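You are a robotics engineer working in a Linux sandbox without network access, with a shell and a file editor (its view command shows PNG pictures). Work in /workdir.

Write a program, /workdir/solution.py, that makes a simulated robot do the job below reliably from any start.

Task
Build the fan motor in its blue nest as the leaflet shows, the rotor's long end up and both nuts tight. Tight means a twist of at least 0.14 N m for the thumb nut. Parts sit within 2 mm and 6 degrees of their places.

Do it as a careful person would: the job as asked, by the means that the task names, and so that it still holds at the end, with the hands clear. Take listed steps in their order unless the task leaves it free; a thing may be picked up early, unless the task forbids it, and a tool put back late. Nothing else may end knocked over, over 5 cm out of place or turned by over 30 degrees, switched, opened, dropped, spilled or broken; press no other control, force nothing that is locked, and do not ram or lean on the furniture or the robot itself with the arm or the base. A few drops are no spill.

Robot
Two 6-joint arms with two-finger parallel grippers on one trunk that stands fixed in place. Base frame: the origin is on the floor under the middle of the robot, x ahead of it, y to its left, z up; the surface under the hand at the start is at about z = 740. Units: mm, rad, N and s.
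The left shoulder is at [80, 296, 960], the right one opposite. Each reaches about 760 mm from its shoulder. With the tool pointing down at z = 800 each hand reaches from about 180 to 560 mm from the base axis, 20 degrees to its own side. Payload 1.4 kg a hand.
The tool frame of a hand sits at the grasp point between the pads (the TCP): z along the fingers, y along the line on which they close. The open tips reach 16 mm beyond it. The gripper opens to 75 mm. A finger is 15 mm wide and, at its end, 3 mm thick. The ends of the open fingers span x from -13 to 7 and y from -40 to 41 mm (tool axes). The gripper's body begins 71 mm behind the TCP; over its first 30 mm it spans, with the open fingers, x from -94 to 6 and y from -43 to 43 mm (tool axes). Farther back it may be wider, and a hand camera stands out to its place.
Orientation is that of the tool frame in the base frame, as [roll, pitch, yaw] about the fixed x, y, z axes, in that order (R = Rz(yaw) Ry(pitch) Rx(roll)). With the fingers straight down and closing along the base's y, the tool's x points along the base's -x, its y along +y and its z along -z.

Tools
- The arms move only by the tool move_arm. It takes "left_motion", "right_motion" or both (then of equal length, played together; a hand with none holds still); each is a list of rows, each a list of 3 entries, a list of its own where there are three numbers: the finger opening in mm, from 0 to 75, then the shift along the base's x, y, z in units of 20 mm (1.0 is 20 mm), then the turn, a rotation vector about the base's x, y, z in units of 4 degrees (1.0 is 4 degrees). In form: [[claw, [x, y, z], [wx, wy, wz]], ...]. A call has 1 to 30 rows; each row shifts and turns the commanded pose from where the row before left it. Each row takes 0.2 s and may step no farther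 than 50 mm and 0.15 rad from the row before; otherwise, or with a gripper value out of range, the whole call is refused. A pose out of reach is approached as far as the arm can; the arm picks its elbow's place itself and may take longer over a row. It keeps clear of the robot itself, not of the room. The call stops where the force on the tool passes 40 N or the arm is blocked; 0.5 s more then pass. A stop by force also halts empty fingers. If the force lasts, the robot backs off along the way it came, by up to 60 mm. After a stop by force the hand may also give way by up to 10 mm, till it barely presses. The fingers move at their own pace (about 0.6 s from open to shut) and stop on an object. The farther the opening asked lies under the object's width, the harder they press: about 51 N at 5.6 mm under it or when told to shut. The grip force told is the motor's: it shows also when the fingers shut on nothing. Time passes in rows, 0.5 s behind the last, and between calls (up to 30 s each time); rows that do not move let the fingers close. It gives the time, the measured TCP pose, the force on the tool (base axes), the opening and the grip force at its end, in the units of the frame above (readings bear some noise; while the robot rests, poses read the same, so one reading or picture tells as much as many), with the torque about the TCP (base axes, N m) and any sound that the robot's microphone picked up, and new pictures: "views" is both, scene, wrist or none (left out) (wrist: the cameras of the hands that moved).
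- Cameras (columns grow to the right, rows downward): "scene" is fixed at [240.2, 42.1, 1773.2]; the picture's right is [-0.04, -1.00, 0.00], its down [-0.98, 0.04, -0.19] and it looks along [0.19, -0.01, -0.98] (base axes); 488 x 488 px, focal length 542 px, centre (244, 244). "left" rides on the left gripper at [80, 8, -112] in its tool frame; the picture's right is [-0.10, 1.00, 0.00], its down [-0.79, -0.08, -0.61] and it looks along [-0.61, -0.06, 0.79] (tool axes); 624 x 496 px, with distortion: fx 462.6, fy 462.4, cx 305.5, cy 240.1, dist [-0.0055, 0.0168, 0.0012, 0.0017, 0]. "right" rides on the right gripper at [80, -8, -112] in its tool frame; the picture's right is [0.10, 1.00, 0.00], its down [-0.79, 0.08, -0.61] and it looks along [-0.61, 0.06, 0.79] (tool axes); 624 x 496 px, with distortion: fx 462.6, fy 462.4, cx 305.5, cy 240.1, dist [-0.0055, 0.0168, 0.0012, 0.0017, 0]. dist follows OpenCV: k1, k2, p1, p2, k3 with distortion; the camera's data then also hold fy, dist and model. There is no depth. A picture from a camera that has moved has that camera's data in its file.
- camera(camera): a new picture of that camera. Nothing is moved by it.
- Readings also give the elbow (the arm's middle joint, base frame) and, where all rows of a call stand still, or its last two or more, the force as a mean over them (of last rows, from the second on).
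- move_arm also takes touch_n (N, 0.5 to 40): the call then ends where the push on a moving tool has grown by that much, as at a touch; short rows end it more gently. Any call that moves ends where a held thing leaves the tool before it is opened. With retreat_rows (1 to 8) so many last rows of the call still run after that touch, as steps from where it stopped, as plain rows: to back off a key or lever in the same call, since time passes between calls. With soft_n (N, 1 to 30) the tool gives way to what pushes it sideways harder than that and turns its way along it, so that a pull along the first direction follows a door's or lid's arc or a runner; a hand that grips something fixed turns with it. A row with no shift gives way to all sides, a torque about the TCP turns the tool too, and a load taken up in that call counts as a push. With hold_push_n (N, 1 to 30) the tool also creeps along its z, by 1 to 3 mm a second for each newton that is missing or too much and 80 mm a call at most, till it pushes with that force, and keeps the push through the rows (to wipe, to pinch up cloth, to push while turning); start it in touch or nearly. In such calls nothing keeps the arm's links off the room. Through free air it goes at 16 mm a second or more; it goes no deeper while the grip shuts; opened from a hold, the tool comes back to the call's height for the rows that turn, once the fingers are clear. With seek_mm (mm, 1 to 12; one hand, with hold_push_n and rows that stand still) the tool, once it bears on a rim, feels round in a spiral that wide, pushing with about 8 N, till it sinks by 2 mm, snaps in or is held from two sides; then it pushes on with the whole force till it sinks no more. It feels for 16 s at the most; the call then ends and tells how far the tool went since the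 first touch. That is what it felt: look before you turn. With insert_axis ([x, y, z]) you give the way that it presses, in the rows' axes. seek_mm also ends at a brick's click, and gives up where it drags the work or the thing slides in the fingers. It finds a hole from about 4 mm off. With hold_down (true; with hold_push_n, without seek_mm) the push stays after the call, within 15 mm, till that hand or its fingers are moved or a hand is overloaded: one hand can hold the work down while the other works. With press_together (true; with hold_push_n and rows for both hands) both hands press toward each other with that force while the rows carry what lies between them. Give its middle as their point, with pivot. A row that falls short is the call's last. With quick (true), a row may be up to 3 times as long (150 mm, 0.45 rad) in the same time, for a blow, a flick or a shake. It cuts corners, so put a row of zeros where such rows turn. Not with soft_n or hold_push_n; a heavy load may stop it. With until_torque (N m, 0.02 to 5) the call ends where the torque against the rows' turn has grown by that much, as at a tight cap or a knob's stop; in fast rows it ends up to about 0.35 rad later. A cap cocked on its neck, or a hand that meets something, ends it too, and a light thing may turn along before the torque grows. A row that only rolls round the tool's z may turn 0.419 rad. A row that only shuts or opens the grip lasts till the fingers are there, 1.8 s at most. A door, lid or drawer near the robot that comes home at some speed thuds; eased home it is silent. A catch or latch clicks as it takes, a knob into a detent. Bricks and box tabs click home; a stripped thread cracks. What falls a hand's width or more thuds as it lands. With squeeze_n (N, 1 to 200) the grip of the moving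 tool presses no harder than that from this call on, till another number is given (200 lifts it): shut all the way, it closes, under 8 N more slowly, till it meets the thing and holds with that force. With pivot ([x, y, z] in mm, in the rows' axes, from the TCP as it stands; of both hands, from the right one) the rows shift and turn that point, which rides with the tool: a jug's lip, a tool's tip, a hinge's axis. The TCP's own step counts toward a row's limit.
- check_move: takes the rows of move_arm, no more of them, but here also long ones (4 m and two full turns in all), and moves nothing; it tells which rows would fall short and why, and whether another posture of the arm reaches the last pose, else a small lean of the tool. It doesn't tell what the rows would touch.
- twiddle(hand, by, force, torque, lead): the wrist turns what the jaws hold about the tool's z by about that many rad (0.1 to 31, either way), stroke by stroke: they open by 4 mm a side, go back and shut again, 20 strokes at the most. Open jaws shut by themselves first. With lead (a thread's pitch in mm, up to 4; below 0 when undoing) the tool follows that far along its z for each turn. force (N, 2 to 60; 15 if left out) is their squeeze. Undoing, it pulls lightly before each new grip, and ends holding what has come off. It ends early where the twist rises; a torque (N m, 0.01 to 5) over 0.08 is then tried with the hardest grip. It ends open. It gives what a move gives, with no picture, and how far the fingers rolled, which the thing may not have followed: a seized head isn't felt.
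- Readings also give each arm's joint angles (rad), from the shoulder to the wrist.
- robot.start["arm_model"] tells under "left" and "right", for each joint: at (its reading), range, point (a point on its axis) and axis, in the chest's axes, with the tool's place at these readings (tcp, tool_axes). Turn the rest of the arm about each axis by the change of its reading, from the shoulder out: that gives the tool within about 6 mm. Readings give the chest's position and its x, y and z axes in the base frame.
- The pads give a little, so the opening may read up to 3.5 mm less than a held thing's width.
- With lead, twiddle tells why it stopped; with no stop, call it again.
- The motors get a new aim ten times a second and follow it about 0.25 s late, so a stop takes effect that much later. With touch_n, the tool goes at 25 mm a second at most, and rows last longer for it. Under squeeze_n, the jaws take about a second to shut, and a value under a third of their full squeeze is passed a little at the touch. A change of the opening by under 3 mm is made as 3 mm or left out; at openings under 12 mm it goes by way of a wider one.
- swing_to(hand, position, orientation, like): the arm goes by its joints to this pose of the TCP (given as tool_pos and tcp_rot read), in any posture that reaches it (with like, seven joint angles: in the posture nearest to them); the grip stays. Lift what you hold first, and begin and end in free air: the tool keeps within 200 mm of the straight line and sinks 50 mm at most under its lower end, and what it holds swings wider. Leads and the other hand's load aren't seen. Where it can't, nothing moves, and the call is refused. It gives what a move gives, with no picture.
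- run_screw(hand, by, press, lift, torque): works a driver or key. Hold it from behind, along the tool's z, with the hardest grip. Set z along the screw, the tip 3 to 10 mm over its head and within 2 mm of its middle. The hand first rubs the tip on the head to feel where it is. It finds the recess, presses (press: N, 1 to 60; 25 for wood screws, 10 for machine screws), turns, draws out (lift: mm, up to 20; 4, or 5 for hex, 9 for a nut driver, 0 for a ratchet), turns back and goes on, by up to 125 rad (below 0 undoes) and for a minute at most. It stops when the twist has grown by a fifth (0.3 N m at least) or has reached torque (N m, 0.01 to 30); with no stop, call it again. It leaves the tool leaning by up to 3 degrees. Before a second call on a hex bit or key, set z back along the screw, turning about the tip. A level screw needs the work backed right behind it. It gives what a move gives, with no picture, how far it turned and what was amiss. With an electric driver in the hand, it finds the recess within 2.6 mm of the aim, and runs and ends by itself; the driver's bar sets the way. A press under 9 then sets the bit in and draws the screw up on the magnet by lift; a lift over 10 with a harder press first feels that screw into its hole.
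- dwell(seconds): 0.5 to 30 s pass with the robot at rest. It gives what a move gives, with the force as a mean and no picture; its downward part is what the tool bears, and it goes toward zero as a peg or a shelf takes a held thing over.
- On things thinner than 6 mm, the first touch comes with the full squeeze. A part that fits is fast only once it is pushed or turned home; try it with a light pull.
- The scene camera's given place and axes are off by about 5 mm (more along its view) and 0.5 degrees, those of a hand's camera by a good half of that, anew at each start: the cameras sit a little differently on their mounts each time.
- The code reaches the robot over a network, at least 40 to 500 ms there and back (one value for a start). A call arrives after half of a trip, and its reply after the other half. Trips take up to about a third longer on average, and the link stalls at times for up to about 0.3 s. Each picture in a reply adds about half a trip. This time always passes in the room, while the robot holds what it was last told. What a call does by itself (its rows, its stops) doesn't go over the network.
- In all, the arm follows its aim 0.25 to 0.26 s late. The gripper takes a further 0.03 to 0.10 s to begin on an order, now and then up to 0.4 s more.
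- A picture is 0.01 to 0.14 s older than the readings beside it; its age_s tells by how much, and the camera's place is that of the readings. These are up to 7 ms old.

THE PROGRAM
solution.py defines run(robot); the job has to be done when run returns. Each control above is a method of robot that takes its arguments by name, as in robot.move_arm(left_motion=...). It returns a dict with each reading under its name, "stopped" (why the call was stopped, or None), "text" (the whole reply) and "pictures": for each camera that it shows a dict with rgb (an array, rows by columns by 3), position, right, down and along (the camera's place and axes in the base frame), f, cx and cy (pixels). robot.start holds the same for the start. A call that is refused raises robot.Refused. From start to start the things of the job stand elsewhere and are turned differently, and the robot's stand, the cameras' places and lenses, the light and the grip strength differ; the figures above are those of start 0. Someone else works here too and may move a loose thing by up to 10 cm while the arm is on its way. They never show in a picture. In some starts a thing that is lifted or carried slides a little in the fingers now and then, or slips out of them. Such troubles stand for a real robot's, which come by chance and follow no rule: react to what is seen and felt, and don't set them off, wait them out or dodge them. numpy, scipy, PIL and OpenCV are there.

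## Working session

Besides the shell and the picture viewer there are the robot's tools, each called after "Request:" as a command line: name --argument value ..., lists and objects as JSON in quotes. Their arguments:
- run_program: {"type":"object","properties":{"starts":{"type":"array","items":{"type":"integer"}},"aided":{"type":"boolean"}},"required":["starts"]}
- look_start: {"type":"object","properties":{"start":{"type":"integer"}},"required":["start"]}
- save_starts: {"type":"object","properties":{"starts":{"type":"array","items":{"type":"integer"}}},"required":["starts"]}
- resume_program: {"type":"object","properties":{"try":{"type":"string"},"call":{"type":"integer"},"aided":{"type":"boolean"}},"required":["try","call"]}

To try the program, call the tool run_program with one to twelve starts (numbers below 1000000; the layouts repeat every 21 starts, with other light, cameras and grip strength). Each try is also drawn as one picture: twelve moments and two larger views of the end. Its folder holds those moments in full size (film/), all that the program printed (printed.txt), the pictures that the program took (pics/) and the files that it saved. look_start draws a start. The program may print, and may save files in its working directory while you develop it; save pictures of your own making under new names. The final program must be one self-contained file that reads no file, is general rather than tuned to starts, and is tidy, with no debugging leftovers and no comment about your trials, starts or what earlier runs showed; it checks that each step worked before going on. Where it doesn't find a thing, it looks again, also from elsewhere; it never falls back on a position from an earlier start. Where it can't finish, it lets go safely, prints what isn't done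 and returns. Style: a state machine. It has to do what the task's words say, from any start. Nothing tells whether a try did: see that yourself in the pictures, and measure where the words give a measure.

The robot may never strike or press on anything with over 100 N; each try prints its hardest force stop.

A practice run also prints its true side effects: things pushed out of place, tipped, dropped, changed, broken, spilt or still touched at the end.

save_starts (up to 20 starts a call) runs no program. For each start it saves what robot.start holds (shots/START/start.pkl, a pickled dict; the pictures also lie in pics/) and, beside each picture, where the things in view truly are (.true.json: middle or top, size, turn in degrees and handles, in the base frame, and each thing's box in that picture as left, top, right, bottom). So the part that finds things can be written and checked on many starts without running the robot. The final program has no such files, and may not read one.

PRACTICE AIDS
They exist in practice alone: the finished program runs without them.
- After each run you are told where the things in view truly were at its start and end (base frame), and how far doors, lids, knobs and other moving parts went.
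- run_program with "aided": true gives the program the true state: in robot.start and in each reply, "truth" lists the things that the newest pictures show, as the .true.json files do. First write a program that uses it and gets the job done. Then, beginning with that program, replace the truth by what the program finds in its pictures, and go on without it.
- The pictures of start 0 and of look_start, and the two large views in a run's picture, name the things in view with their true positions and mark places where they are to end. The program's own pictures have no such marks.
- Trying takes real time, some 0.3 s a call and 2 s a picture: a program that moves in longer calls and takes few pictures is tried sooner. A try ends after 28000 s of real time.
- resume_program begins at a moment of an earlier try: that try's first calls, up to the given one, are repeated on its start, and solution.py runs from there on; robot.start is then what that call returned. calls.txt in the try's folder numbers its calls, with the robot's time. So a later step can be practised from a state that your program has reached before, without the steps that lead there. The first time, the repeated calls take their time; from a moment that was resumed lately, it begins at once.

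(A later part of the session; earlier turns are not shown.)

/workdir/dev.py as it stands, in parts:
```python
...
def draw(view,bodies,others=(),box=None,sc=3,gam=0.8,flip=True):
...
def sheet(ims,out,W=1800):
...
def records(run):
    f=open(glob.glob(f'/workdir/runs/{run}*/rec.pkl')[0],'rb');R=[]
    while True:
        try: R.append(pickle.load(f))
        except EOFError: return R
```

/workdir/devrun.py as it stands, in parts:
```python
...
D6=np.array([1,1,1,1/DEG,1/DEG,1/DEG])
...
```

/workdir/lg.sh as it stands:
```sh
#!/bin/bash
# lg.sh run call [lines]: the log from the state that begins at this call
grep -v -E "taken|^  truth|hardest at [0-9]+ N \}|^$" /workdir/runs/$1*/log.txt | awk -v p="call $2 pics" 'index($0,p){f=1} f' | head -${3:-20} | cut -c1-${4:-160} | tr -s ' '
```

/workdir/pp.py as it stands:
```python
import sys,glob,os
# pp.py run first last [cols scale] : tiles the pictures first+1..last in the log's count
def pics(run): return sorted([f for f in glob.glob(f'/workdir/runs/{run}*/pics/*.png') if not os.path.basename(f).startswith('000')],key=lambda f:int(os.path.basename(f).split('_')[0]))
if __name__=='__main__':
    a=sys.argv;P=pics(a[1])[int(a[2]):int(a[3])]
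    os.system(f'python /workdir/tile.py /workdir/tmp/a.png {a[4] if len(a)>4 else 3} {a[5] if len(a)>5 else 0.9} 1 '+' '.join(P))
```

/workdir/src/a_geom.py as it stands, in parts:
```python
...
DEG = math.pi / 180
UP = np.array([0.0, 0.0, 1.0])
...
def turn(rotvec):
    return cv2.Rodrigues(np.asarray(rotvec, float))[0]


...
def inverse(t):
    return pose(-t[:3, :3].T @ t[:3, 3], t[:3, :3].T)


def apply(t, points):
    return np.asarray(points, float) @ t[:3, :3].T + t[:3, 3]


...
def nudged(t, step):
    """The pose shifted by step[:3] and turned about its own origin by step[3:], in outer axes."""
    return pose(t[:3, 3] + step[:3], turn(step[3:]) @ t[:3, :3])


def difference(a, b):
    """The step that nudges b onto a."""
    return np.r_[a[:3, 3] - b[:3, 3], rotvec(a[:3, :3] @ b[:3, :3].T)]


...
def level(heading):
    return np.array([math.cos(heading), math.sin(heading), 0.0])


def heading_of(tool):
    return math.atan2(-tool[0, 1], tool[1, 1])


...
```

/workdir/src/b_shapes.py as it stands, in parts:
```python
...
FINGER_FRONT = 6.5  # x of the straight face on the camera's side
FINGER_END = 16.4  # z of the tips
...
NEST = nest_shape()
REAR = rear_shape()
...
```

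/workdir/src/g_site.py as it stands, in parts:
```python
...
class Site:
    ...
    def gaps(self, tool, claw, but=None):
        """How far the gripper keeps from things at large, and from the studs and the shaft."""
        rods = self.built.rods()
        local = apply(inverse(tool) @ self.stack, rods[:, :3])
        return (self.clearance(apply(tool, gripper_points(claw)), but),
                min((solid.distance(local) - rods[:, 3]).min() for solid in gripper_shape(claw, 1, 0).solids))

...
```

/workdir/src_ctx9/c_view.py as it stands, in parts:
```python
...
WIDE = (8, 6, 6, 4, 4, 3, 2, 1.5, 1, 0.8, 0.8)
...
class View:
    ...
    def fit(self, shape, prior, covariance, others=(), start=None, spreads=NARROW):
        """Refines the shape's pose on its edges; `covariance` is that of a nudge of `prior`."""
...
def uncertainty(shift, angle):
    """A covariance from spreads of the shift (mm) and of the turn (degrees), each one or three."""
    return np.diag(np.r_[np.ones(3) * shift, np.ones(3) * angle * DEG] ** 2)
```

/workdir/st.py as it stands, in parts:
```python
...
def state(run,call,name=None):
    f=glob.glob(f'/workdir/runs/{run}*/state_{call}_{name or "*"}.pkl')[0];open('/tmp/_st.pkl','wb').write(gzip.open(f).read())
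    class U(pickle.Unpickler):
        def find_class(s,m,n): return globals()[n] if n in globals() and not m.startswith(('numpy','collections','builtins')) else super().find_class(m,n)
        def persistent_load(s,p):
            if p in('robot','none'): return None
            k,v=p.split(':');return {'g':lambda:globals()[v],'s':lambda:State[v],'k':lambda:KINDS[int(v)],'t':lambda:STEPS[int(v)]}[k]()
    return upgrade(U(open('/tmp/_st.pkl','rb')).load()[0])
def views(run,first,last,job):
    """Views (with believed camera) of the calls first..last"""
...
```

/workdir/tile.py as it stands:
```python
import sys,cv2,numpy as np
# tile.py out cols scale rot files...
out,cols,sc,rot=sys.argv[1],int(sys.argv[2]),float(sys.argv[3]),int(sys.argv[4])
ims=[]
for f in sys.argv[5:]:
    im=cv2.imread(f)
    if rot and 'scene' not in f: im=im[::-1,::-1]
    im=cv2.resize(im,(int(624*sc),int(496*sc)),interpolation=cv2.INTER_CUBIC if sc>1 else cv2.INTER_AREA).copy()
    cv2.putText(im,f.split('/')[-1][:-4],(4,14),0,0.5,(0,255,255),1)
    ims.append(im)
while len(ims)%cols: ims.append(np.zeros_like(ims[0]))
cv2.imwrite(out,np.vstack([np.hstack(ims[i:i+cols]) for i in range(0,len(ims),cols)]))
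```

Request:
run_program --starts '[121,122,123,124,126,127,128,129,130,131,132,133]' --aided true

```text
start 121: the program ran to its end; ended at 742 s after 335 calls; force stops 0; side effects: none; picture: runs/070_start121/film.png
truly, at the start (base frame, mm): ball bearing middle [398.0, -2.0, 743.0], turned -67.0 degrees; ball bearing middle [659.0, 207.0, 743.0], turned 108.0 degrees; wound stator middle [411.0, 94.0, 758.0], turned 44.0 degrees; rotor middle [639.0, 150.0, 786.0], turned 8.0 degrees; front motor bracket middle [636.0, 60.0, 752.0], turned -173.0 degrees; thumb nut middle [511.0, -96.0, 746.0], turned -142.0 degrees; thumb nut middle [502.0, -151.0, 746.0], turned 167.0 degrees; rear motor bracket middle [535.0, 90.0, 783.0], turned -90.0 degrees
truly, at the end (base frame, mm): ball bearing middle [535.0, 90.0, 802.0], turned 92.0 degrees; wound stator middle [534.0, 91.0, 780.0], turned 90.0 degrees; rotor middle [535.0, 90.0, 796.0], turned -2.0 degrees; front motor bracket middle [662.0, 129.0, 752.0], turned -174.0 degrees; thumb nut middle [511.0, -96.0, 746.0], turned -142.0 degrees; thumb nut middle [502.0, -151.0, 746.0], turned 167.0 degrees
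Not done: front bracket, first nut, second nut. Last trouble: something holds the left hand up.

start 122: the program ran to its end; ended at 1474 s after 641 calls; force stops 0; side effects: none; picture: runs/070_start122/film.png
truly, at the start (base frame, mm): ball bearing middle [420.0, 45.0, 743.0], turned 137.0 degrees; ball bearing middle [439.0, 317.0, 743.0], turned 74.0 degrees; wound stator middle [318.0, 209.0, 758.0], turned -63.0 degrees; rotor middle [602.0, 20.0, 786.0], turned 76.0 degrees; front motor bracket middle [439.0, -249.0, 752.0], turned 156.0 degrees; thumb nut middle [499.0, -63.0, 746.0], turned -63.0 degrees; thumb nut middle [515.0, -119.0, 746.0], turned 158.0 degrees; rear motor bracket middle [535.0, 40.0, 783.0], turned -90.0 degrees
truly, at the end (base frame, mm): wound stator middle [535.0, 39.0, 780.0], turned -91.0 degrees; rotor middle [535.0, 40.0, 796.0], turned 80.0 degrees; front motor bracket middle [535.0, 39.0, 802.0], turned 179.0 degrees; thumb nut middle [558.0, 16.0, 816.0], turned -87.0 degrees; thumb nut middle [512.0, 64.0, 816.0], turned 126.0 degrees; rear motor bracket middle [535.0, 40.0, 783.0], turned -91.0 degrees
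The motor is built and both nuts are tight.

start 123: the program ran to its end; ended at 1558 s after 673 calls; force stops 0; side effects: none; picture: runs/070_start123/film.png
truly, at the start (base frame, mm): ball bearing middle [625.0, 250.0, 743.0], turned 173.0 degrees; ball bearing middle [517.0, -14.0, 743.0], turned -42.0 degrees; wound stator middle [395.0, 327.0, 758.0], turned -100.0 degrees; rotor middle [425.0, -32.0, 786.0], turned 118.0 degrees; front motor bracket middle [562.0, -166.0, 752.0], turned -21.0 degrees; thumb nut middle [507.0, 192.0, 746.0], turned 14.0 degrees; thumb nut middle [531.0, -247.0, 746.0], turned -146.0 degrees
truly, at the end (base frame, mm): wound stator middle [535.0, 90.0, 780.0], turned -91.0 degrees; rotor middle [535.0, 90.0, 796.0], turned 140.0 degrees; front motor bracket middle [535.0, 90.0, 802.0], turned 89.0 degrees; thumb nut middle [558.0, 66.0, 816.0], turned -41.0 degrees; thumb nut middle [512.0, 114.0, 816.0], turned -129.0 degrees
The motor is built and both nuts are tight.

start 124: the program ran to its end; ended at 158 s after 80 calls; force stops 0; side effects: none; picture: runs/070_start124/film.png
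truly, at the start (base frame, mm): ball bearing middle [427.0, 136.0, 743.0], turned -53.0 degrees; ball bearing middle [461.0, -22.0, 743.0], turned 72.0 degrees; wound stator middle [437.0, 206.0, 758.0], turned -118.0 degrees; rotor middle [513.0, 210.0, 786.0], turned 77.0 degrees; front motor bracket middle [544.0, -271.0, 752.0], turned 171.0 degrees; thumb nut middle [617.0, 113.0, 746.0], turned 152.0 degrees; thumb nut middle [471.0, -136.0, 746.0], turned -158.0 degrees
truly, at the end (base frame, mm): ball bearing middle [427.0, 136.0, 743.0], turned -53.0 degrees; ball bearing middle [533.0, 90.0, 764.0], turned 61.0 degrees; wound stator middle [437.0, 206.0, 758.0], turned -118.0 degrees; rotor middle [513.0, 210.0, 786.0], turned 77.0 degrees; front motor bracket middle [544.0, -271.0, 752.0], turned 171.0 degrees; thumb nut middle [617.0, 113.0, 746.0], turned 152.0 degrees; thumb nut middle [471.0, -136.0, 746.0], turned -158.0 degrees
Not done: lower bearing, stator, rotor, upper bearing, front bracket, first nut, second nut. Last trouble: the motor does not show as expected.

start 126: the program ran to its end; ended at 1633 s after 646 calls; force stops 0; side effects: none; picture: runs/070_start126/film.png
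truly, at the start (base frame, mm): ball bearing middle [375.0, 290.0, 743.0], turned 59.0 degrees; ball bearing middle [471.0, 242.0, 743.0], turned 153.0 degrees; wound stator middle [564.0, 305.0, 758.0], turned -24.0 degrees; rotor middle [667.0, 159.0, 786.0], turned -28.0 degrees; front motor bracket middle [454.0, -231.0, 752.0], turned 71.0 degrees; thumb nut middle [640.0, 85.0, 746.0], turned -143.0 degrees; thumb nut middle [513.0, -36.0, 746.0], turned 20.0 degrees; rear motor bracket middle [535.0, 90.0, 783.0], turned -90.0 degrees
truly, at the end (base frame, mm): wound stator middle [535.0, 90.0, 780.0], turned -1.0 degrees; rotor middle [535.0, 90.0, 796.0], turned -35.0 degrees; front motor bracket middle [535.0, 90.0, 802.0], turned 179.0 degrees; thumb nut middle [512.0, 114.0, 816.0], turned -174.0 degrees; thumb nut middle [558.0, 66.0, 816.0], turned 3.0 degrees
The motor is built and both nuts are tight.

start 127: the program ran to its end; ended at 1366 s after 590 calls; force stops 0; side effects: none; picture: runs/070_start127/film.png
truly, at the start (base frame, mm): ball bearing middle [447.0, 117.0, 743.0], turned 10.0 degrees; ball bearing middle [554.0, 414.0, 743.0], turned 34.0 degrees; wound stator middle [650.0, 172.0, 758.0], turned -180.0 degrees; rotor middle [419.0, 237.0, 786.0], turned -60.0 degrees; front motor bracket middle [553.0, -96.0, 752.0], turned 109.0 degrees; thumb nut middle [331.0, 111.0, 746.0], turned -154.0 degrees; thumb nut middle [543.0, -180.0, 746.0], turned -48.0 degrees; rear motor bracket middle [535.0, 190.0, 783.0], turned -90.0 degrees
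truly, at the end (base frame, mm): wound stator middle [534.0, 190.0, 780.0], turned 179.0 degrees; rotor middle [535.0, 190.0, 796.0], turned -69.0 degrees; front motor bracket middle [535.0, 190.0, 802.0], turned 179.0 degrees; thumb nut middle [558.0, 166.0, 816.0], turned -174.0 degrees; thumb nut middle [512.0, 214.0, 816.0], turned -24.0 degrees; rear motor bracket middle [535.0, 190.0, 783.0], turned -91.0 degrees
The motor is built and both nuts are tight.

start 128: the program ran to its end; ended at 1418 s after 726 calls; force stops 0; side effects: none; picture: runs/070_start128/film.png
truly, at the start (base frame, mm): ball bearing middle [653.0, -1.0, 743.0], turned -92.0 degrees; ball bearing middle [451.0, 244.0, 743.0], turned 97.0 degrees; wound stator middle [550.0, 179.0, 758.0], turned 141.0 degrees; rotor middle [651.0, 152.0, 786.0], turned 0.0 degrees; front motor bracket middle [400.0, -45.0, 752.0], turned 44.0 degrees; thumb nut middle [461.0, 170.0, 746.0], turned -140.0 degrees; thumb nut middle [542.0, -231.0, 746.0], turned 5.0 degrees; rear motor bracket middle [535.0, 40.0, 783.0], turned -90.0 degrees
truly, at the end (base frame, mm): wound stator middle [535.0, 39.0, 780.0], turned 179.0 degrees; rotor middle [535.0, 40.0, 796.0], turned -17.0 degrees; front motor bracket middle [535.0, 40.0, 802.0], turned 89.0 degrees; thumb nut middle [558.0, 16.0, 816.0], turned 180.0 degrees; thumb nut middle [512.0, 63.0, 816.0], turned -4.0 degrees; rear motor bracket middle [535.0, 40.0, 783.0], turned -91.0 degrees
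The motor is built and both nuts are tight.

start 129: the program ran to its end; ended at 1165 s after 585 calls; force stops 0; side effects: none; picture: runs/070_start129/film.png
truly, at the start (base frame, mm): ball bearing middle [472.0, 294.0, 743.0], turned -137.0 degrees; ball bearing middle [496.0, -4.0, 743.0], turned 70.0 degrees; wound stator middle [631.0, 168.0, 758.0], turned -161.0 degrees; rotor middle [515.0, -62.0, 786.0], turned -133.0 degrees; front motor bracket middle [390.0, -64.0, 752.0], turned 76.0 degrees; thumb nut middle [582.0, 289.0, 746.0], turned -27.0 degrees; thumb nut middle [424.0, 184.0, 746.0], turned -149.0 degrees; rear motor bracket middle [535.0, 140.0, 783.0], turned -90.0 degrees
truly, at the end (base frame, mm): wound stator middle [536.0, 140.0, 780.0], turned 179.0 degrees; rotor middle [535.0, 140.0, 796.0], turned -119.0 degrees; front motor bracket middle [535.0, 140.0, 802.0], turned 89.0 degrees; thumb nut middle [558.0, 116.0, 816.0], turned -83.0 degrees; thumb nut middle [512.0, 164.0, 816.0], turned 180.0 degrees; rear motor bracket middle [535.0, 140.0, 783.0], turned -91.0 degrees
The motor is built and both nuts are tight.

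start 130: the program ran to its end; ended at 1435 s after 674 calls; force stops 0; side effects: none; picture: runs/070_start130/film.png
truly, at the start (base frame, mm): ball bearing middle [394.0, -120.0, 743.0], turned -128.0 degrees; ball bearing middle [458.0, 155.0, 743.0], turned -105.0 degrees; wound stator middle [564.0, 141.0, 758.0], turned 31.0 degrees; rotor middle [668.0, 31.0, 786.0], turned 56.0 degrees; front motor bracket middle [362.0, -219.0, 752.0], turned 57.0 degrees; thumb nut middle [449.0, -50.0, 746.0], turned -62.0 degrees; thumb nut middle [336.0, -56.0, 746.0], turned -129.0 degrees; rear motor bracket middle [535.0, -10.0, 783.0], turned -90.0 degrees
truly, at the end (base frame, mm): wound stator middle [535.0, -10.0, 780.0], turned 89.0 degrees; rotor middle [535.0, -10.0, 796.0], turned 42.0 degrees; front motor bracket middle [534.0, -10.0, 802.0], turned -1.0 degrees; thumb nut middle [512.0, 14.0, 816.0], turned -88.0 degrees; thumb nut middle [558.0, -34.0, 816.0], turned 175.0 degrees; rear motor bracket middle [535.0, -10.0, 783.0], turned -91.0 degrees
The motor is built and both nuts are tight.

start 131: the program ran to its end; ended at 1286 s after 673 calls; force stops 0; side effects: none; picture: runs/070_start131/film.png
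truly, at the start (base frame, mm): ball bearing middle [431.0, -84.0, 743.0], turned 134.0 degrees; ball bearing middle [648.0, 218.0, 743.0], turned 31.0 degrees; wound stator middle [393.0, 3.0, 758.0], turned -178.0 degrees; rotor middle [619.0, 61.0, 786.0], turned 45.0 degrees; front motor bracket middle [424.0, -304.0, 752.0], turned -109.0 degrees; thumb nut middle [655.0, -30.0, 746.0], turned -157.0 degrees; thumb nut middle [518.0, -383.0, 746.0], turned 24.0 degrees; rear motor bracket middle [535.0, -10.0, 783.0], turned -90.0 degrees
truly, at the end (base frame, mm): wound stator middle [535.0, -10.0, 780.0], turned 179.0 degrees; rotor middle [535.0, -10.0, 796.0], turned 35.0 degrees; front motor bracket middle [535.0, -10.0, 802.0], turned -91.0 degrees; thumb nut middle [512.0, 14.0, 816.0], turned 145.0 degrees; thumb nut middle [558.0, -34.0, 816.0], turned 12.0 degrees; rear motor bracket middle [535.0, -10.0, 783.0], turned -91.0 degrees
The motor is built and both nuts are tight.

start 132: the program ran to its end; ended at 1658 s after 786 calls; force stops 0; side effects: none; picture: runs/070_start132/film.png
truly, at the start (base frame, mm): ball bearing middle [424.0, -34.0, 743.0], turned -44.0 degrees; ball bearing middle [519.0, 102.0, 743.0], turned 67.0 degrees; wound stator middle [565.0, 215.0, 758.0], turned -113.0 degrees; rotor middle [461.0, 23.0, 786.0], turned -98.0 degrees; front motor bracket middle [548.0, -287.0, 752.0], turned -144.0 degrees; thumb nut middle [431.0, 91.0, 746.0], turned -148.0 degrees; thumb nut middle [600.0, 130.0, 746.0], turned 106.0 degrees; rear motor bracket middle [585.0, -10.0, 783.0], turned -90.0 degrees
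truly, at the end (base frame, mm): wound stator middle [585.0, -10.0, 780.0], turned -91.0 degrees; rotor middle [585.0, -10.0, 796.0], turned -107.0 degrees; front motor bracket middle [585.0, -10.0, 802.0], turned 179.0 degrees; thumb nut middle [608.0, -34.0, 816.0], turned 136.0 degrees; thumb nut middle [562.0, 13.0, 816.0], turned 36.0 degrees; rear motor bracket middle [585.0, -10.0, 783.0], turned -91.0 degrees
The motor is built and both nuts are tight.

start 133: the program ran to its end; ended at 1239 s after 633 calls; force stops 0; side effects: none; picture: runs/070_start133/film.png
truly, at the start (base frame, mm): ball bearing middle [628.0, -36.0, 743.0], turned 79.0 degrees; ball bearing middle [508.0, 285.0, 743.0], turned 90.0 degrees; wound stator middle [552.0, 144.0, 758.0], turned 84.0 degrees; rotor middle [653.0, -165.0, 786.0], turned -140.0 degrees; front motor bracket middle [458.0, -261.0, 752.0], turned 138.0 degrees; thumb nut middle [485.0, 122.0, 746.0], turned -124.0 degrees; thumb nut middle [435.0, -109.0, 746.0], turned 109.0 degrees; rear motor bracket middle [535.0, -10.0, 783.0], turned -90.0 degrees
truly, at the end (base frame, mm): wound stator middle [535.0, -10.0, 780.0], turned 89.0 degrees; rotor middle [535.0, -10.0, 796.0], turned -126.0 degrees; front motor bracket middle [535.0, -10.0, 802.0], turned 89.0 degrees; thumb nut middle [512.0, 13.0, 816.0], turned -174.0 degrees; thumb nut middle [558.0, -34.0, 816.0], turned 61.0 degrees; rear motor bracket middle [535.0, -10.0, 783.0], turned -91.0 degrees
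The motor is built and both nuts are tight.
```

```bash
cd /workdir && python sm.py 070 | cut -c1-1500
```

```text
070_start121: | lower bearing regr@34+27 | upper bearing pick@138+14 inse@152+23 | front bracket pick@187+1<<the front bracket is no longer where it was>> reco@188+1 pick@197+7<<something holds the left hand up>> reco@204+1 pick@213+7<<something holds the left hand up>> reco@220+1 pick@229+7<<something holds the left hand up>> reco@236+1 pick@245+7<<something holds the left hand up>> reco@252+1 pick@261+7<<something holds the left hand up>> reco@268+1 pick@277+7<<something holds the left hand up>> reco@284+1 pick@293+7<<something holds the left hand up>> reco@300+1 pick@309+7<<something holds the left hand up>> reco@316+1 pick@325+7<<something holds the left hand up>> give@332+0 || GIVE_UP t 734.5 real 1045
070_start122: | lower bearing find@0+5 regr@37+19 | stator surv@68+22 | first nut run_@223+110 tigh@333+140 | second nut run_@499+69 tigh@568+70 || FINISH t 1469.5 real 2459
070_start123: | lower bearing inse@27+16 regr@43+15 | front bracket set_@167+10 | first nut inse@221+23 run_@248+105 tigh@353+142 | second nut set_@510+9 pick@525+14 run_@548+62 tigh@610+60 || FINISH t 1553.7 real 2585
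070_start124: | lower bearing regr@33+22 chec@55+2<<the motor does not show as expected>> reco@57+1 chec@58+1<<the motor does not show as expected>> reco@59+1 chec@60+1<<the motor does not show as expected>> reco@61+1 chec@62+1<<the motor does not show as expected>> reco@63+1 chec@64+1<<the motor does not show as expected>> reco@65+1 chec@66+1<<the motor does not show as expected>> reco@67+1 chec@68+1<<the motor does not show as expected>> reco@69+1 chec@70+1<<the motor does not show as expected>> reco@71+1 pres@73+2<<the motor does not show as expected>> reco@75+1 chec@76+2<<the motor does not show as expected>> give@78+0 || GIVE_UP t 152.9 real 155
070_start126: | rotor pick@98+13 | front bracket set_@168+10 | first nut inse@220+29~1/5 run_@253+122 tigh@375+90 | second nut pick@473+13~2/-0 inse@486+20 run_@510+72 tigh@582+61 || FINISH t 1628.8 real 2457
070_start127: | front bracket set_@155+10 pick@171+8~2/-0 | first nut run_@221+100 tigh@321+85 | second nut set_@422+10 run_@453+65 tigh@518+69 || FINISH t 1363.1 real 2078
070_start128: | lower bearing regr@34+15 | rotor pick@95+17 | upper bearing pick@133+15 | first nut inse@204+46<<the first nut does not go in>> reco@250+2 run_@260+136 tigh@396+162 | second nut run_@589+71 tigh@660+63 || FINISH t 1414.2 real 2430
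070_start129: | lower bearing pick@20+1<<the bearing is no longer where it was>> reco@21+1 regr@44+16 | stator pick@78+13 | upper bearing inse@148+23 | first nut run_@226+88 tigh@314+110 | second nut run_@455+58 tigh@513+69 || FINISH t 1161.7 real 2198
070_start130: | lower bearing regr@33+17 | rotor inse@103+14~2/-2 | upper bearing inse@136+26 | first nut inse@209+15~1/7 run_@228+117 tigh@345+162 | second nut run_@532+78 tigh@610+61 || FINISH t 1430.7 real 2451
070_start131: | lower bearing regr@36+29 | upper bearing inse@147+21 | first nut run_@225+123 tigh@348+155 | second nut inse@519+18 run_@541+64 tigh@605+65 || FINISH t 1281.8 real 2114
070_start132: | lower bearing regr@34+17 chec@51+1{ 52 stopped in row 4 (left hand): the held thing left the tool; the co}<<stopped in row 4 (left hand): the held thing left the tool; >> reco@52+1 | first nut run_@203+150 tigh@353+184 | second nut inse@554+31 run_@589+101 tigh@690+93 || FINISH t 1653.4 real 2909
070_start133: | lower bearing inse@27+15 | stator inse@79+15~6/3 | rotor inse@115+10~3/0 | first nut run_@208+125 tigh@333+126 | second nut run_@487+60 tigh@547+83 || FINISH t 1235.5 real 2188
```

```bash
cd /workdir && ./lg.sh 070_start124 19 60 220; echo ------; ./lg.sh 070_start121 187 42 220
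```

```text
------
== PICK front bracket call 187 pics 114 t 380.2 real 505
 see 0.22 [ 40.8 -14.49 0.68 0.01 -0. 0.17] miss [-23.87 -0.03 32.96 0.48 1.28 -0.11]
TROUBLE PICK the front bracket is no longer where it was
== RECOVER front bracket call 188 pics 115 t 386.1 real 509
== CHECK front bracket call 189 pics 115 t 387.2 real 509
[0.98/127][0.88/243] on stack 0.37 309 [ 0.05 -0.07 50.12 0.48 0.72 -0.63]
== SURVEY front bracket call 191 pics 116 t 391.7 real 513
 chart [('front bracket', 662.0, 134.0), ('thumb nut', 504.0, -143.0), ('thumb nut', 512.0, -90.0)]
 plan left 145.4 [662.44 133.95 740. ] [38. 5.73 0.04] None
== PICK front bracket call 197 pics 121 t 406.1 real 524
 see 0.9 [ 2.13 3.01 0.51 0.02 -0.02 0.47] miss [-19.14 -2.45 53.25 -0.29 -0.61 -0.05]
 see 0.85 [-0. 0.2 0.25 -0. 0.04 0.01] miss [-1.76 -1.85 29.13 -0.09 -0.09 0.1 ]
(!) see 0.88 [ 0.39 1.59 -1.76 0.11 0.07 0.15] miss [ 0.67 -3.11 22.74 -0.9 -0.44 -0.37]
TROUBLE PICK something holds the left hand up
== RECOVER front bracket call 204 pics 124 t 426.7 real 577
== CHECK front bracket call 205 pics 124 t 427.6 real 581
[0.97/112][0.86/242] on stack 0.33 309 [ 0.02 0.02 50.42 0.36 0.54 -1.22]
== SURVEY front bracket call 207 pics 125 t 432.3 real 585
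 chart [('front bracket', 665.0, 136.0), ('thumb nut', 503.0, -144.0), ('thumb nut', 512.0, -91.0)]
 plan left 166.4 [664.78 136.43 740.01] [34. 6.01 0.01] None
== PICK front bracket call 213 pics 130 t 446.6 real 596
 see 0.92 [ 0.17 1.26 0.19 -0.01 -0. 0.27] miss [-19.37 -0.12 47.92 0.11 -0.19 0.18]
 see 0.9 [-0.24 -0.68 0.07 0.06 0.05 -0.08] miss [-3.9 -0.85 29.1 -0.16 -0.37 0.08]
 see 0.88 [ 0.61 0.33 -0.39 0. -0. 0. ] miss [ 4.64 -2.68 13.49 -0.57 -1.05 -0.33]
TROUBLE PICK something holds the left hand up
== RECOVER front bracket call 220 pics 133 t 464.5 real 633
== CHECK front bracket call 221 pics 133 t 465.4 real 636
[0.95/117][0.88/237] on stack 0.34 308 [-0.07 0.02 50.57 0.22 0.25 -0.59]
== SURVEY front bracket call 223 pics 134 t 470.3 real 640
 chart [('front bracket', 665.0, 136.0), ('thumb nut', 504.0, -145.0), ('thumb nut', 512.0, -91.0)]
 plan left 176.4 [665.1 136.12 740.01] [38. 6.03 0.04] None
== PICK front bracket call 229 pics 139 t 484.3 real 650
 see 0.9 [-0.66 1.16 0.09 0.03 0.01 0.25] miss [-17.41 -2.48 44.71 -0.11 -0.01 0.06]
 see 0.86 [-0.13 -0.07 0.32 -0.01 0.03 -0.04] miss [-0.73 -0.93 28.39 -0.17 -0.31 0.28]
(!) see 0.85 [ 0.49 0.93 -1.47 0.09 0.03 0.07] miss [ 0.63 -2.16 22.44 -0.62 -0.2 -0.22]
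TROUBLE PICK something holds the left hand up
== RECOVER front bracket call 236 pics 142 t 503.9 real 695
== CHECK front bracket call 237 pics 142 t 504.8 real 698
[0.96/110][0.89/227] on stack 0.31 305 [ 0.01 -0.08 50.23 0.55 0.43 -0.66]
== SURVEY front bracket call 239 pics 143 t 509.5 real 702
 chart [('front bracket', 665.0, 137.0), ('thumb nut', 503.0, -145.0), ('thumb nut', 513.0, -89.0)]
 plan left 181.8 [664.7 136.54 740.01] [34. 5.89 -0.13] None
```

```bash
cd /workdir && grep -v -E "taken|hardest at [0-9]+ N \}|^$" runs/070_start124/log.txt | head -75 | cut -c1-220 | tr -s ' '; python pp.py 070_start121 121 124 3 0.9
```

```text
== FIND_NEST lower bearing call 0 pics 0 t 0 real 0
== CALIBRATE lower bearing call 3 pics 1 t 4.0 real 3
 cal left 0.93 [13.86 -1.57 -2.14 1.04 -2.08 0.83]
 cal left 0.96 [-1. -1.78 0.61 -0.33 -0.25 0.31]
 cal left 0.93 [-0.75 -0.32 0.74 0.01 0.15 -0.15]
 cal left 0.95 [ 0.29 -0.76 -0.38 -0.05 0.07 -0. ]
 cal left 0.92 [-0.03 -0.52 0.32 -0.21 -0.07 0.05]
 cal right 0.91 [ 3. -1.49 -7.3 2.02 1.89 -3.13]
 cal right 0.94 [-1.76 2.17 -1.33 -0.07 0.76 0.12]
 cal right 0.91 [ 0.13 0.89 0.74 0.61 0.07 -0.23]
 cal right 0.92 [-1.59 -1.55 -1.92 0.05 0.34 -0.03]
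 cal right 0.9 [ 0.7 -0.52 1.03 -0.06 -0.15 0.04]
== SURVEY lower bearing call 14 pics 11 t 35.5 real 29
 chart [('front bracket', 542.0, -270.0), ('bearing', 457.0, -20.0), ('thumb nut', 465.0, -136.0), ('stator', 428.0, 209.0), ('rotor', 503.0, 212.0), ('bearing', 419.0, 137.0), ('thumb nut', 609.0, 115.0)]
 plan left 11.0 [456.57 -20.2 740. ] [ 18. -37.5 -45. ] None
== PICK lower bearing call 20 pics 16 t 52.0 real 61
 see 0.93 [-3.74 -0.82 1.01 -0.1 -0.07 0. ] miss [-15.08 12.89 46.42 -0.11 -0.16 -0.01]
 see 0.95 [ 0.09 -0.66 0.88 0.02 -0.04 0.01] miss [-3.3 2.8 15.41 0.08 -0.02 -0.33]
 see 0.98 [-0.02 -0.18 -0.21 -0.03 -0.03 0. ] miss [-0.37 0.83 3.96 0.13 0.09 -0.31]
 see 0.94 [ 0.35 0.06 0.28 -0.02 -0.06 0.01] miss [ 0.53 -0.48 0.76 -0.16 0.07 0.11]
 closed 20.3 [ 6.21 0.38 19.83]
[h0.90] at [ 6.3 0.03 19.83]
== INSERT lower bearing call 27 pics 21 t 70.9 real 75
[h0.91][0.96/161][0.82/203] hover (5.411579438224518, 101.10865972500801)
[h0.93][0.95/226][0.82/254] -> [73.11] [ 0.2 0.1 -0.1] [ 0.4 0.9 73.1] 
[h0.88][0.95/271][0.87/249] -> [45.09] [-0.2 0. 0. ] [ 0. 0.4 46.4] 
[h0.88][0.96/283][0.88/246] -> [27.9] [-0.4 0. 0. ] [ 0.6 -0.6 29.3] 
[h0.83][0.96/294][0.82/208] -> [20.9] [-0. 0.6 0.1] [-1.4 0.4 18.9] 
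[h0.88][0.96/290][0.84/207] -> [18.9 14.4] [-0.1 0.3 0.1] [-0.4 0.1 17.3] 
== REGRIP lower bearing call 33 pics 27 t 85.8 real 92
 pushed 10.0 [-1.6, -0.6, 7.9]
(!)[0.94/297][0.80/219] regrip [ 0.76 -0.64 0.99 -0.11 0.63 0.07]
(!)[0.96/286][0.80/225] regrip [ 1.12 -0.13 1.29 -0.31 -0.01 -0.01]
(!)[0.93/302][0.87/210] regrip [-0.35 0.05 -2.1 -0.44 0.08 -0.04]
[0.95/292][0.80/219] regrip [ 0.71 -0.37 0.51 -0.45 0.02 -0.03]
 regripped 20.3
 pushed 30.0 [4.6, -1.2, 25.3]
== CHECK lower bearing call 55 pics 31 t 115.9 real 125
[0.95/250][0.52/237]
TROUBLE CHECK the motor does not show as expected
== RECOVER lower bearing call 57 pics 32 t 120.5 real 129
 truth [('ball bear', 427.0, 136.0, 0.0, 0), ('ball bear', 533.0, 90.0, 16.0, 17), ('wound sta', 437.0, 206.0, 0.0, 0), ('rotor', 513.0, 210.0, 0.0, 0), ('front mot', 544.0, -271.0, 0.0, 0), ('thumb nut', 617.0, 113.0, 
== CHECK lower bearing call 58 pics 32 t 121.9 real 129
[0.97/235][0.51/228]
TROUBLE CHECK the motor does not show as expected
== RECOVER lower bearing call 59 pics 33 t 123.2 real 131
 truth [('ball bear', 427.0, 136.0, 0.0, 0), ('ball bear', 533.0, 90.0, 16.0, 17), ('wound sta', 437.0, 206.0, 0.0, 0), ('rotor', 513.0, 210.0, 0.0, 0), ('front mot', 544.0, -271.0, 0.0, 0), ('thumb nut', 617.0, 113.0, 
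== CHECK lower bearing call 60 pics 33 t 124.5 real 131
[0.95/231][0.52/235]
TROUBLE CHECK the motor does not show as expected
== RECOVER lower bearing call 61 pics 34 t 125.8 real 133
 truth [('ball bear', 427.0, 136.0, 0.0, 0), ('ball bear', 533.0, 90.0, 16.0, 17), ('wound sta', 437.0, 206.0, 0.0, 0), ('rotor', 513.0, 210.0, 0.0, 0), ('front mot', 544.0, -271.0, 0.0, 0), ('thumb nut', 617.0, 113.0, 
== CHECK lower bearing call 62 pics 34 t 127.2 real 134
[0.97/229][0.54/225]
TROUBLE CHECK the motor does not show as expected
== RECOVER lower bearing call 63 pics 35 t 128.7 real 135
 truth [('ball bear', 427.0, 136.0, 0.0, 0), ('ball bear', 533.0, 90.0, 16.0, 17), ('wound sta', 437.0, 206.0, 0.0, 0), ('rotor', 513.0, 210.0, 0.0, 0), ('front mot', 544.0, -271.0, 0.0, 0), ('thumb nut', 617.0, 113.0, 
== CHECK lower bearing call 64 pics 35 t 130.1 real 136
[0.96/239][0.54/232]
TROUBLE CHECK the motor does not show as expected
== RECOVER lower bearing call 65 pics 36 t 131.4 real 138
 truth [('ball bear', 427.0, 136.0, 0.0, 0), ('ball bear', 533.0, 90.0, 16.0, 17), ('wound sta', 437.0, 206.0, 0.0, 0), ('rotor', 513.0, 210.0, 0.0, 0), ('front mot', 544.0, -271.0, 0.0, 0), ('thumb nut', 617.0, 113.0, 
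== CHECK lower bearing call 66 pics 36 t 132.8 real 138
[0.96/241][0.55/228]
TROUBLE CHECK the motor does not show as expected
== RECOVER lower bearing call 67 pics 37 t 134.1 real 140
 truth [('ball bear', 427.0, 136.0, 0.0, 0), ('ball bear', 533.0, 90.0, 16.0, 17), ('wound sta', 437.0, 206.0, 0.0, 0), ('rotor', 513.0, 210.0, 0.0, 0), ('front mot', 544.0, -271.0, 0.0, 0), ('thumb nut', 617.0, 113.0, 
== CHECK lower bearing call 68 pics 37 t 135.4 real 141
[0.95/240][0.54/239]
TROUBLE CHECK the motor does not show as expected
== RECOVER lower bearing call 69 pics 38 t 137.0 real 143
 truth [('ball bear', 427.0, 136.0, 0.0, 0), ('ball bear', 533.0, 90.0, 16.0, 17), ('wound sta', 437.0, 206.0, 0.0, 0), ('rotor', 513.0, 210.0, 0.0, 0), ('front mot', 544.0, -271.0, 0.0, 0), ('thumb nut', 617.0, 113.0, 
== CHECK lower bearing call 70 pics 38 t 138.4 real 143
[0.97/259][0.54/238]
TROUBLE CHECK the motor does not show as expected
```

View /workdir/tmp/a.png

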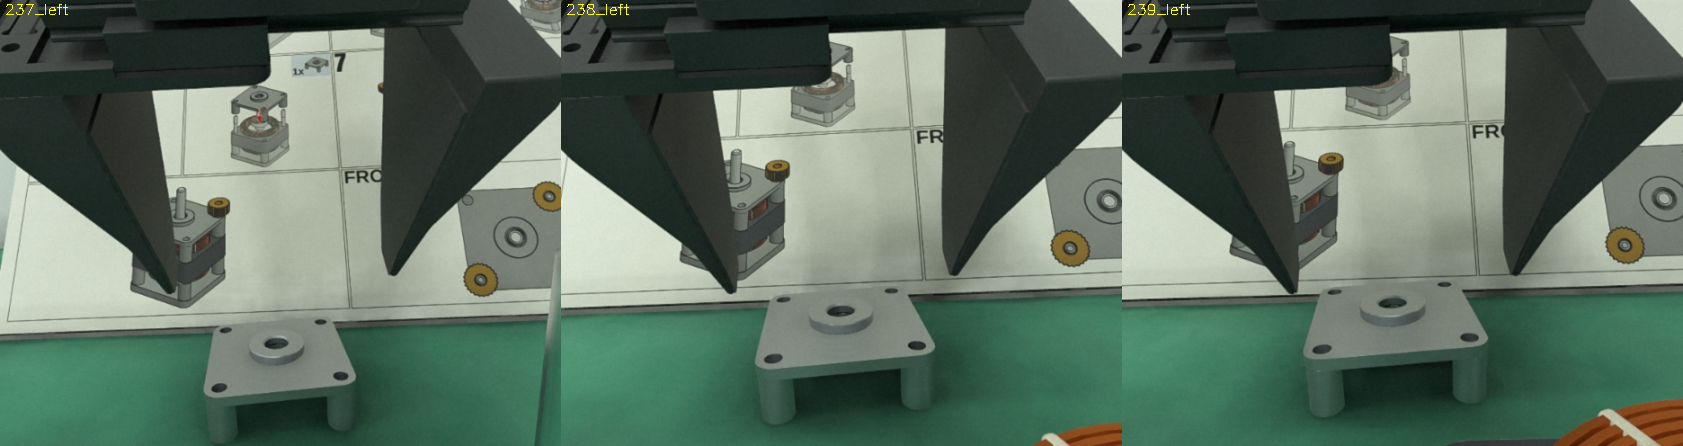

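```bash
cd /workdir && python pp.py 070_start124 26 32 3 0.9; grep -v -E "taken|hardest at [0-9]+ N \}|^$" runs/070_start124/log.txt | tail -22 | cut -c1-420 | tr -s ' '; sed -n 280,292p src/b_shapes.py
```

```text
 truth [('ball bear', 427.0, 136.0, 0.0, 0), ('ball bear', 533.0, 90.0, 16.0, 17), ('wound sta', 437.0, 206.0, 0.0, 0), ('rotor', 513.0, 210.0, 0.0, 0), ('front mot', 544.0, -271.0, 0.0, 0), ('thumb nut', 617.0, 113.0, 0.0, 0), ('thumb nut', 471.0, -136.0, 0.0, 0), ('rear moto', 536.0, 90.0, 8.0, 9)]
== CHECK lower bearing call 68 pics 37 t 135.4 real 141
[0.95/240][0.54/239]
TROUBLE CHECK the motor does not show as expected
== RECOVER lower bearing call 69 pics 38 t 137.0 real 143
 truth [('ball bear', 427.0, 136.0, 0.0, 0), ('ball bear', 533.0, 90.0, 16.0, 17), ('wound sta', 437.0, 206.0, 0.0, 0), ('rotor', 513.0, 210.0, 0.0, 0), ('front mot', 544.0, -271.0, 0.0, 0), ('thumb nut', 617.0, 113.0, 0.0, 0), ('thumb nut', 471.0, -136.0, 0.0, 0), ('rear moto', 536.0, 90.0, 8.0, 9)]
== CHECK lower bearing call 70 pics 38 t 138.4 real 143
[0.97/259][0.54/238]
TROUBLE CHECK the motor does not show as expected
== RECOVER lower bearing call 71 pics 39 t 140.1 real 146
 truth [('ball bear', 427.0, 136.0, 0.0, 0), ('ball bear', 533.0, 90.0, 16.0, 17), ('wound sta', 437.0, 206.0, 0.0, 0), ('rotor', 513.0, 210.0, 0.0, 0), ('front mot', 544.0, -271.0, 0.0, 0), ('thumb nut', 617.0, 113.0, 0.0, 0), ('thumb nut', 471.0, -136.0, 0.0, 0), ('rear moto', 536.0, 90.0, 8.0, 9)]
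== CHECK lower bearing call 72 pics 39 t 141.4 real 146
[0.96/231][0.56/223] on stack 0.89 161 [-0.35 -0.37 17.38 3.83 13.93 0.01]
== PRESS lower bearing call 73 pics 40 t 142.9 real 148
[0.91/299][0.45/230]
TROUBLE PRESS the motor does not show as expected
== RECOVER lower bearing call 75 pics 41 t 147.4 real 151
 truth [('ball bear', 427.0, 136.0, 0.0, 0), ('ball bear', 533.0, 90.0, 16.0, 17), ('wound sta', 437.0, 206.0, 0.0, 0), ('rotor', 513.0, 210.0, 0.0, 0), ('front mot', 544.0, -271.0, 0.0, 0), ('thumb nut', 617.0, 113.0, 0.0, 0), ('thumb nut', 471.0, -136.0, 0.0, 0), ('rear moto', 536.0, 90.0, 8.0, 9)]
== CHECK lower bearing call 76 pics 41 t 148.8 real 152
[0.96/242][0.54/225]
TROUBLE CHECK the motor does not show as expected
== GIVE_UP lower bearing call 78 pics 42 t 152.9 real 155
        self.rest = seat if rest is None else rest
        self.through = through
        self.centre = centre


LOWER_BEARING = Step("lower bearing", BEARING, [17.9], seat=14.0, force=0, span=12, rest=16.9)
STEPS = (LOWER_BEARING,
         Step("stator", STATOR, [70.5], seat=22.0, force=8, span=42),
         Step("rotor", ROTOR, [37.6, 30.0, 21.0], seat=10.0, force=30, span=18, through=3.5),
         Step("upper bearing", BEARING, [102.5], seat=58.7, force=32, span=12, through=4.0),
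         Step("front bracket", BRACKET, [87.0, 78.5], seat=50.2, force=12, span=30),
         Step("first nut", NUT, [78.3], seat=70.0, force=3, rest=74.6, centre=STUDS[0]),
         Step("second nut", NUT, [78.3], seat=70.0, force=3, rest=74.6, centre=STUDS[1]))
```

View /workdir/tmp/a.png

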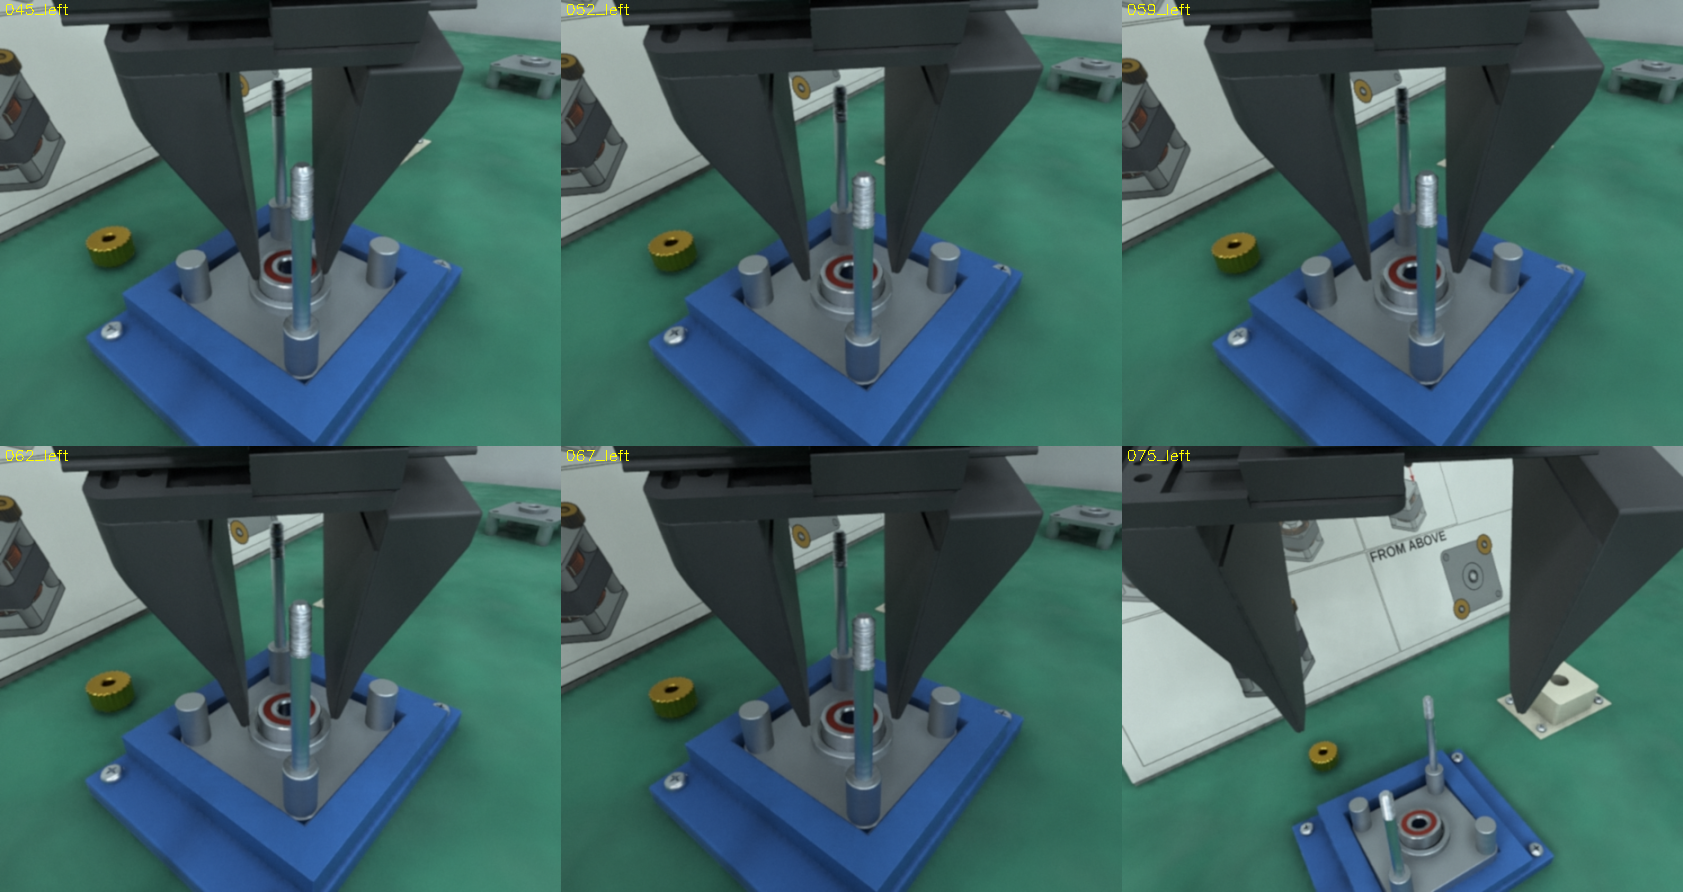

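```bash
cd /workdir && cat > t5.py <<'E'
from st import *
import sys
run,c,nm,a,b=sys.argv[1],int(sys.argv[2]),sys.argv[3],int(sys.argv[4]),int(sys.argv[5])
job=state(run,c,nm);S=inverse(job.site.stack)
for r in records(run):
    if r['what']=='move' and a<=r['n']<=b:
        t=r['tool'];h=heading_of(t);tip=apply(t,[FINGER_FRONT,0,FINGER_END])-job.site.stack[:3,3];tip=turn(-UP*h)@tip
        print(r['n'],r['time'],'tip',tip.round(1),'hd %.0f tilt %.1f'%(h/DEG,math.acos(-t[2,2])/DEG),'open',r['opening'],'cmd',(turn(-UP*h)@(r['command'][:3,3]-r['read'][:3,3])).round(0),r['force'],'gaps',np.round(job.site.gaps(t,r['opening']),1))
E
python t5.py 070_start124 55 CHECK 31 59; ls runs/070_start124/film; sed -n 50,60p runs/070_start124/calls.txt | cut -c1-150
```

```text
31 81.4 tip [-0.3  0.4 32.6] hd -45 tilt 17.8 open 20.3 cmd [-3. -2. -9.] [-0.8, 0.1, 1.1] gaps [8.9 7.3]
32 83.3 tip [-2.3 -0.4 22.4] hd -45 tilt 17.3 open 20.3 cmd [-2.  0. -6.] [-0.7, -0.3, 1.5] gaps [4.8 8.1]
33 85.8 tip [-1.3 -0.1 20.2] hd -45 tilt 17.6 open 20.3 cmd [ -3.  -0. -10.] [3.0, -1.6, 4.6] gaps [2.7 7.8]
34 88.7 tip [ 0.   0.1 21.2] hd -45 tilt 18.0 open 20.3 cmd [-30. -10. -37.] [-1.6, -0.6, 7.9] gaps [3.7 7.6]
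35 90.1 tip [-1.7 -0.5 20.8] hd -45 tilt 17.6 open 20.3 cmd [-0.  0. -2.] [-0.7, -0.7, 0.6] gaps [3.3 8.1]
36 91.1 tip [-1.7 -1.  20.9] hd -45 tilt 17.6 open 20.3 cmd [0. 1. 0.] [-6.9, 4.4, -0.9] gaps [3.4 7.6]
37 92.4 tip [-1.7 -0.6 21.2] hd -45 tilt 17.7 open 28.4 cmd [0. 1. 0.] [-1.4, 0.4, 0.2] gaps [ 3.7 11.6]
38 93.4 tip [-1.   0.1 23.7] hd -45 tilt 17.7 open 28.4 cmd [3. 1. 9.] [-0.1, -0.2, -0.7] gaps [ 6.2 11.5]
40 95.2 tip [-1.3 -0.3 20. ] hd -45 tilt 18.0 open 28.4 cmd [0. 2. 7.] [7.4, -2.6, -0.9] gaps [ 2.5 10.2]
41 96.5 tip [-2.4  0.3 19.6] hd -45 tilt 17.9 open 28.4 cmd [1. 2. 8.] [0.6, -0.9, -1.2] gaps [ 2.2 10.2]
42 97.8 tip [-3.3 -1.5 19.9] hd -45 tilt 17.9 open 28.4 cmd [1. 1. 8.] [3.4, -0.7, -1.9] gaps [ 2.4 10.7]
43 99.0 tip [-2.2  0.4 21.9] hd -45 tilt 18.0 open 28.4 cmd [3. 2. 6.] [-8.7, 4.4, -1.5] gaps [ 4.5 11.4]
45 100.8 tip [-1.6 -0.  20.4] hd -45 tilt 18.3 open 28.4 cmd [0. 0. 3.] [-7.9, 3.6, 0.5] gaps [ 2.9 10.7]
46 101.9 tip [-1.5  0.2 21. ] hd -45 tilt 18.3 open 28.4 cmd [2. 2. 9.] [-3.9, 0.9, -0.7] gaps [ 3.5 11.2]
48 103.7 tip [-2.4 -0.5 20.7] hd -45 tilt 18.1 open 28.4 cmd [0. 2. 3.] [-4.5, 2.3, -0.6] gaps [ 3.2 11.3]
49 104.8 tip [-1.4 -0.1 22.7] hd -45 tilt 18.2 open 28.4 cmd [-0.  2.  1.] [-4.1, 1.6, -0.7] gaps [ 5.2 11.9]
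50 105.8 tip [-1.1  0.  21.6] hd -45 tilt 18.3 open 28.4 cmd [-2.  1. -1.] [3.4, -1.6, -0.2] gaps [ 4.1 11.6]
52 107.6 tip [-1.4  0.1 22. ] hd -45 tilt 18.3 open 20.3 cmd [-2.  1. -1.] [-3.6, 2.0, 1.0] gaps [4.5 7.9]
53 111.8 tip [ 0.9 -1.2 17.3] hd -45 tilt 18.4 open 20.0 cmd [-100.  -35.  -93.] [4.6, -1.2, 25.3] gaps [-0.   7.1]
54 114.3 tip [-0.1 -1.3 19.2] hd -45 tilt 18.0 open 20.0 cmd [-6. -2. -9.] [7.1, -2.8, 2.0] gaps [1.6 7.1]
55 115.9 tip [-1.7 -1.4 17.5] hd -45 tilt 17.8 open 27.3 cmd [-4. -2. -7.] [4.3, -2.0, 3.3] gaps [-0.1  8.8]
56 118.2 tip [-3.7 -0.6 80.1] hd -45 tilt 17.4 open 27.8 cmd [ 3.  2. 15.] [-2.4, 0.5, -1.6] gaps [26.3 23.2]
57 120.5 tip [-15.9   1.9 115.1] hd -24 tilt 14.1 open 74.5 cmd [ 1. -2.  8.] [3.5, -0.6, -0.2] gaps [47.2 31.2]
58 121.9 tip [-16.2   3.9 117.4] hd -24 tilt 14.1 open 74.5 cmd [-0. -1. -2.] [-0.5, 0.6, -1.3] gaps [50.  33.5]
59 123.2 tip [-14.9   2.1 116.3] hd -24 tilt 14.3 open 74.5 cmd [-1. -3. -0.] [4.5, -1.6, 0.3] gaps [48.4 32. ]
00_0s.png
01_10s.png
02_28s.png
03_38s.png
04_52s.png
05_67s.png
06_89s.png
07_99s.png
08_112s.png
09_125s.png
10_147s.png
11_158s.png
50 105.8 s move_arm
51 106.1 s camera
52 107.6 s move_arm
53 111.8 s move_arm
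54 114.3 s move_arm
55 115.9 s move_arm
56 118.2 s move_arm
57 120.5 s move_arm
58 121.9 s move_arm
59 123.2 s move_arm
60 124.5 s move_arm
```

```bash
cd /workdir && grep -h "rear moto" runs/070_start122/log.txt | head -2 | grep -o "('rear moto[^)]*)"; cat > t6.py <<'E'
from st import *
job=state('070_start124',57,'RECOVER');s=job.site
v=views('070_start124',56,57,job)[0];ims=[]
best=None
for ax in np.arange(0,360,30)*DEG:
    st=nudged(s.home,np.r_[0,0,3,level(ax)*8*DEG])
    f=v.fit(REAR,s.home,uncertainty([3,3,4],[8,8,3]),[v.body,(NEST,s.nest)],start=st,spreads=WIDE)
    if best is None or f.agreement>best.agreement: best=f
print(best.agreement,difference(best.place,s.home)*D6)
ims=[draw(v,[(REAR,best.place)],[(NEST,s.nest)],sc=4)]
im=v.rgb.astype(np.uint8)[::-1,::-1,::-1][250:496,200:470];ims.append(cv2.resize(im,None,fx=3.5,fy=3.5,interpolation=cv2.INTER_CUBIC))
sheet(ims,'tmp/a.png')
E
python t6.py
```

```text
('rear moto', 535.0, 40.0, 8.0, 0)
('rear moto', 535.0, 40.0, 8.0, 0)
0.5036231884057971 [-2.79 -0.94  4.3   2.93  6.41  0.34]
```

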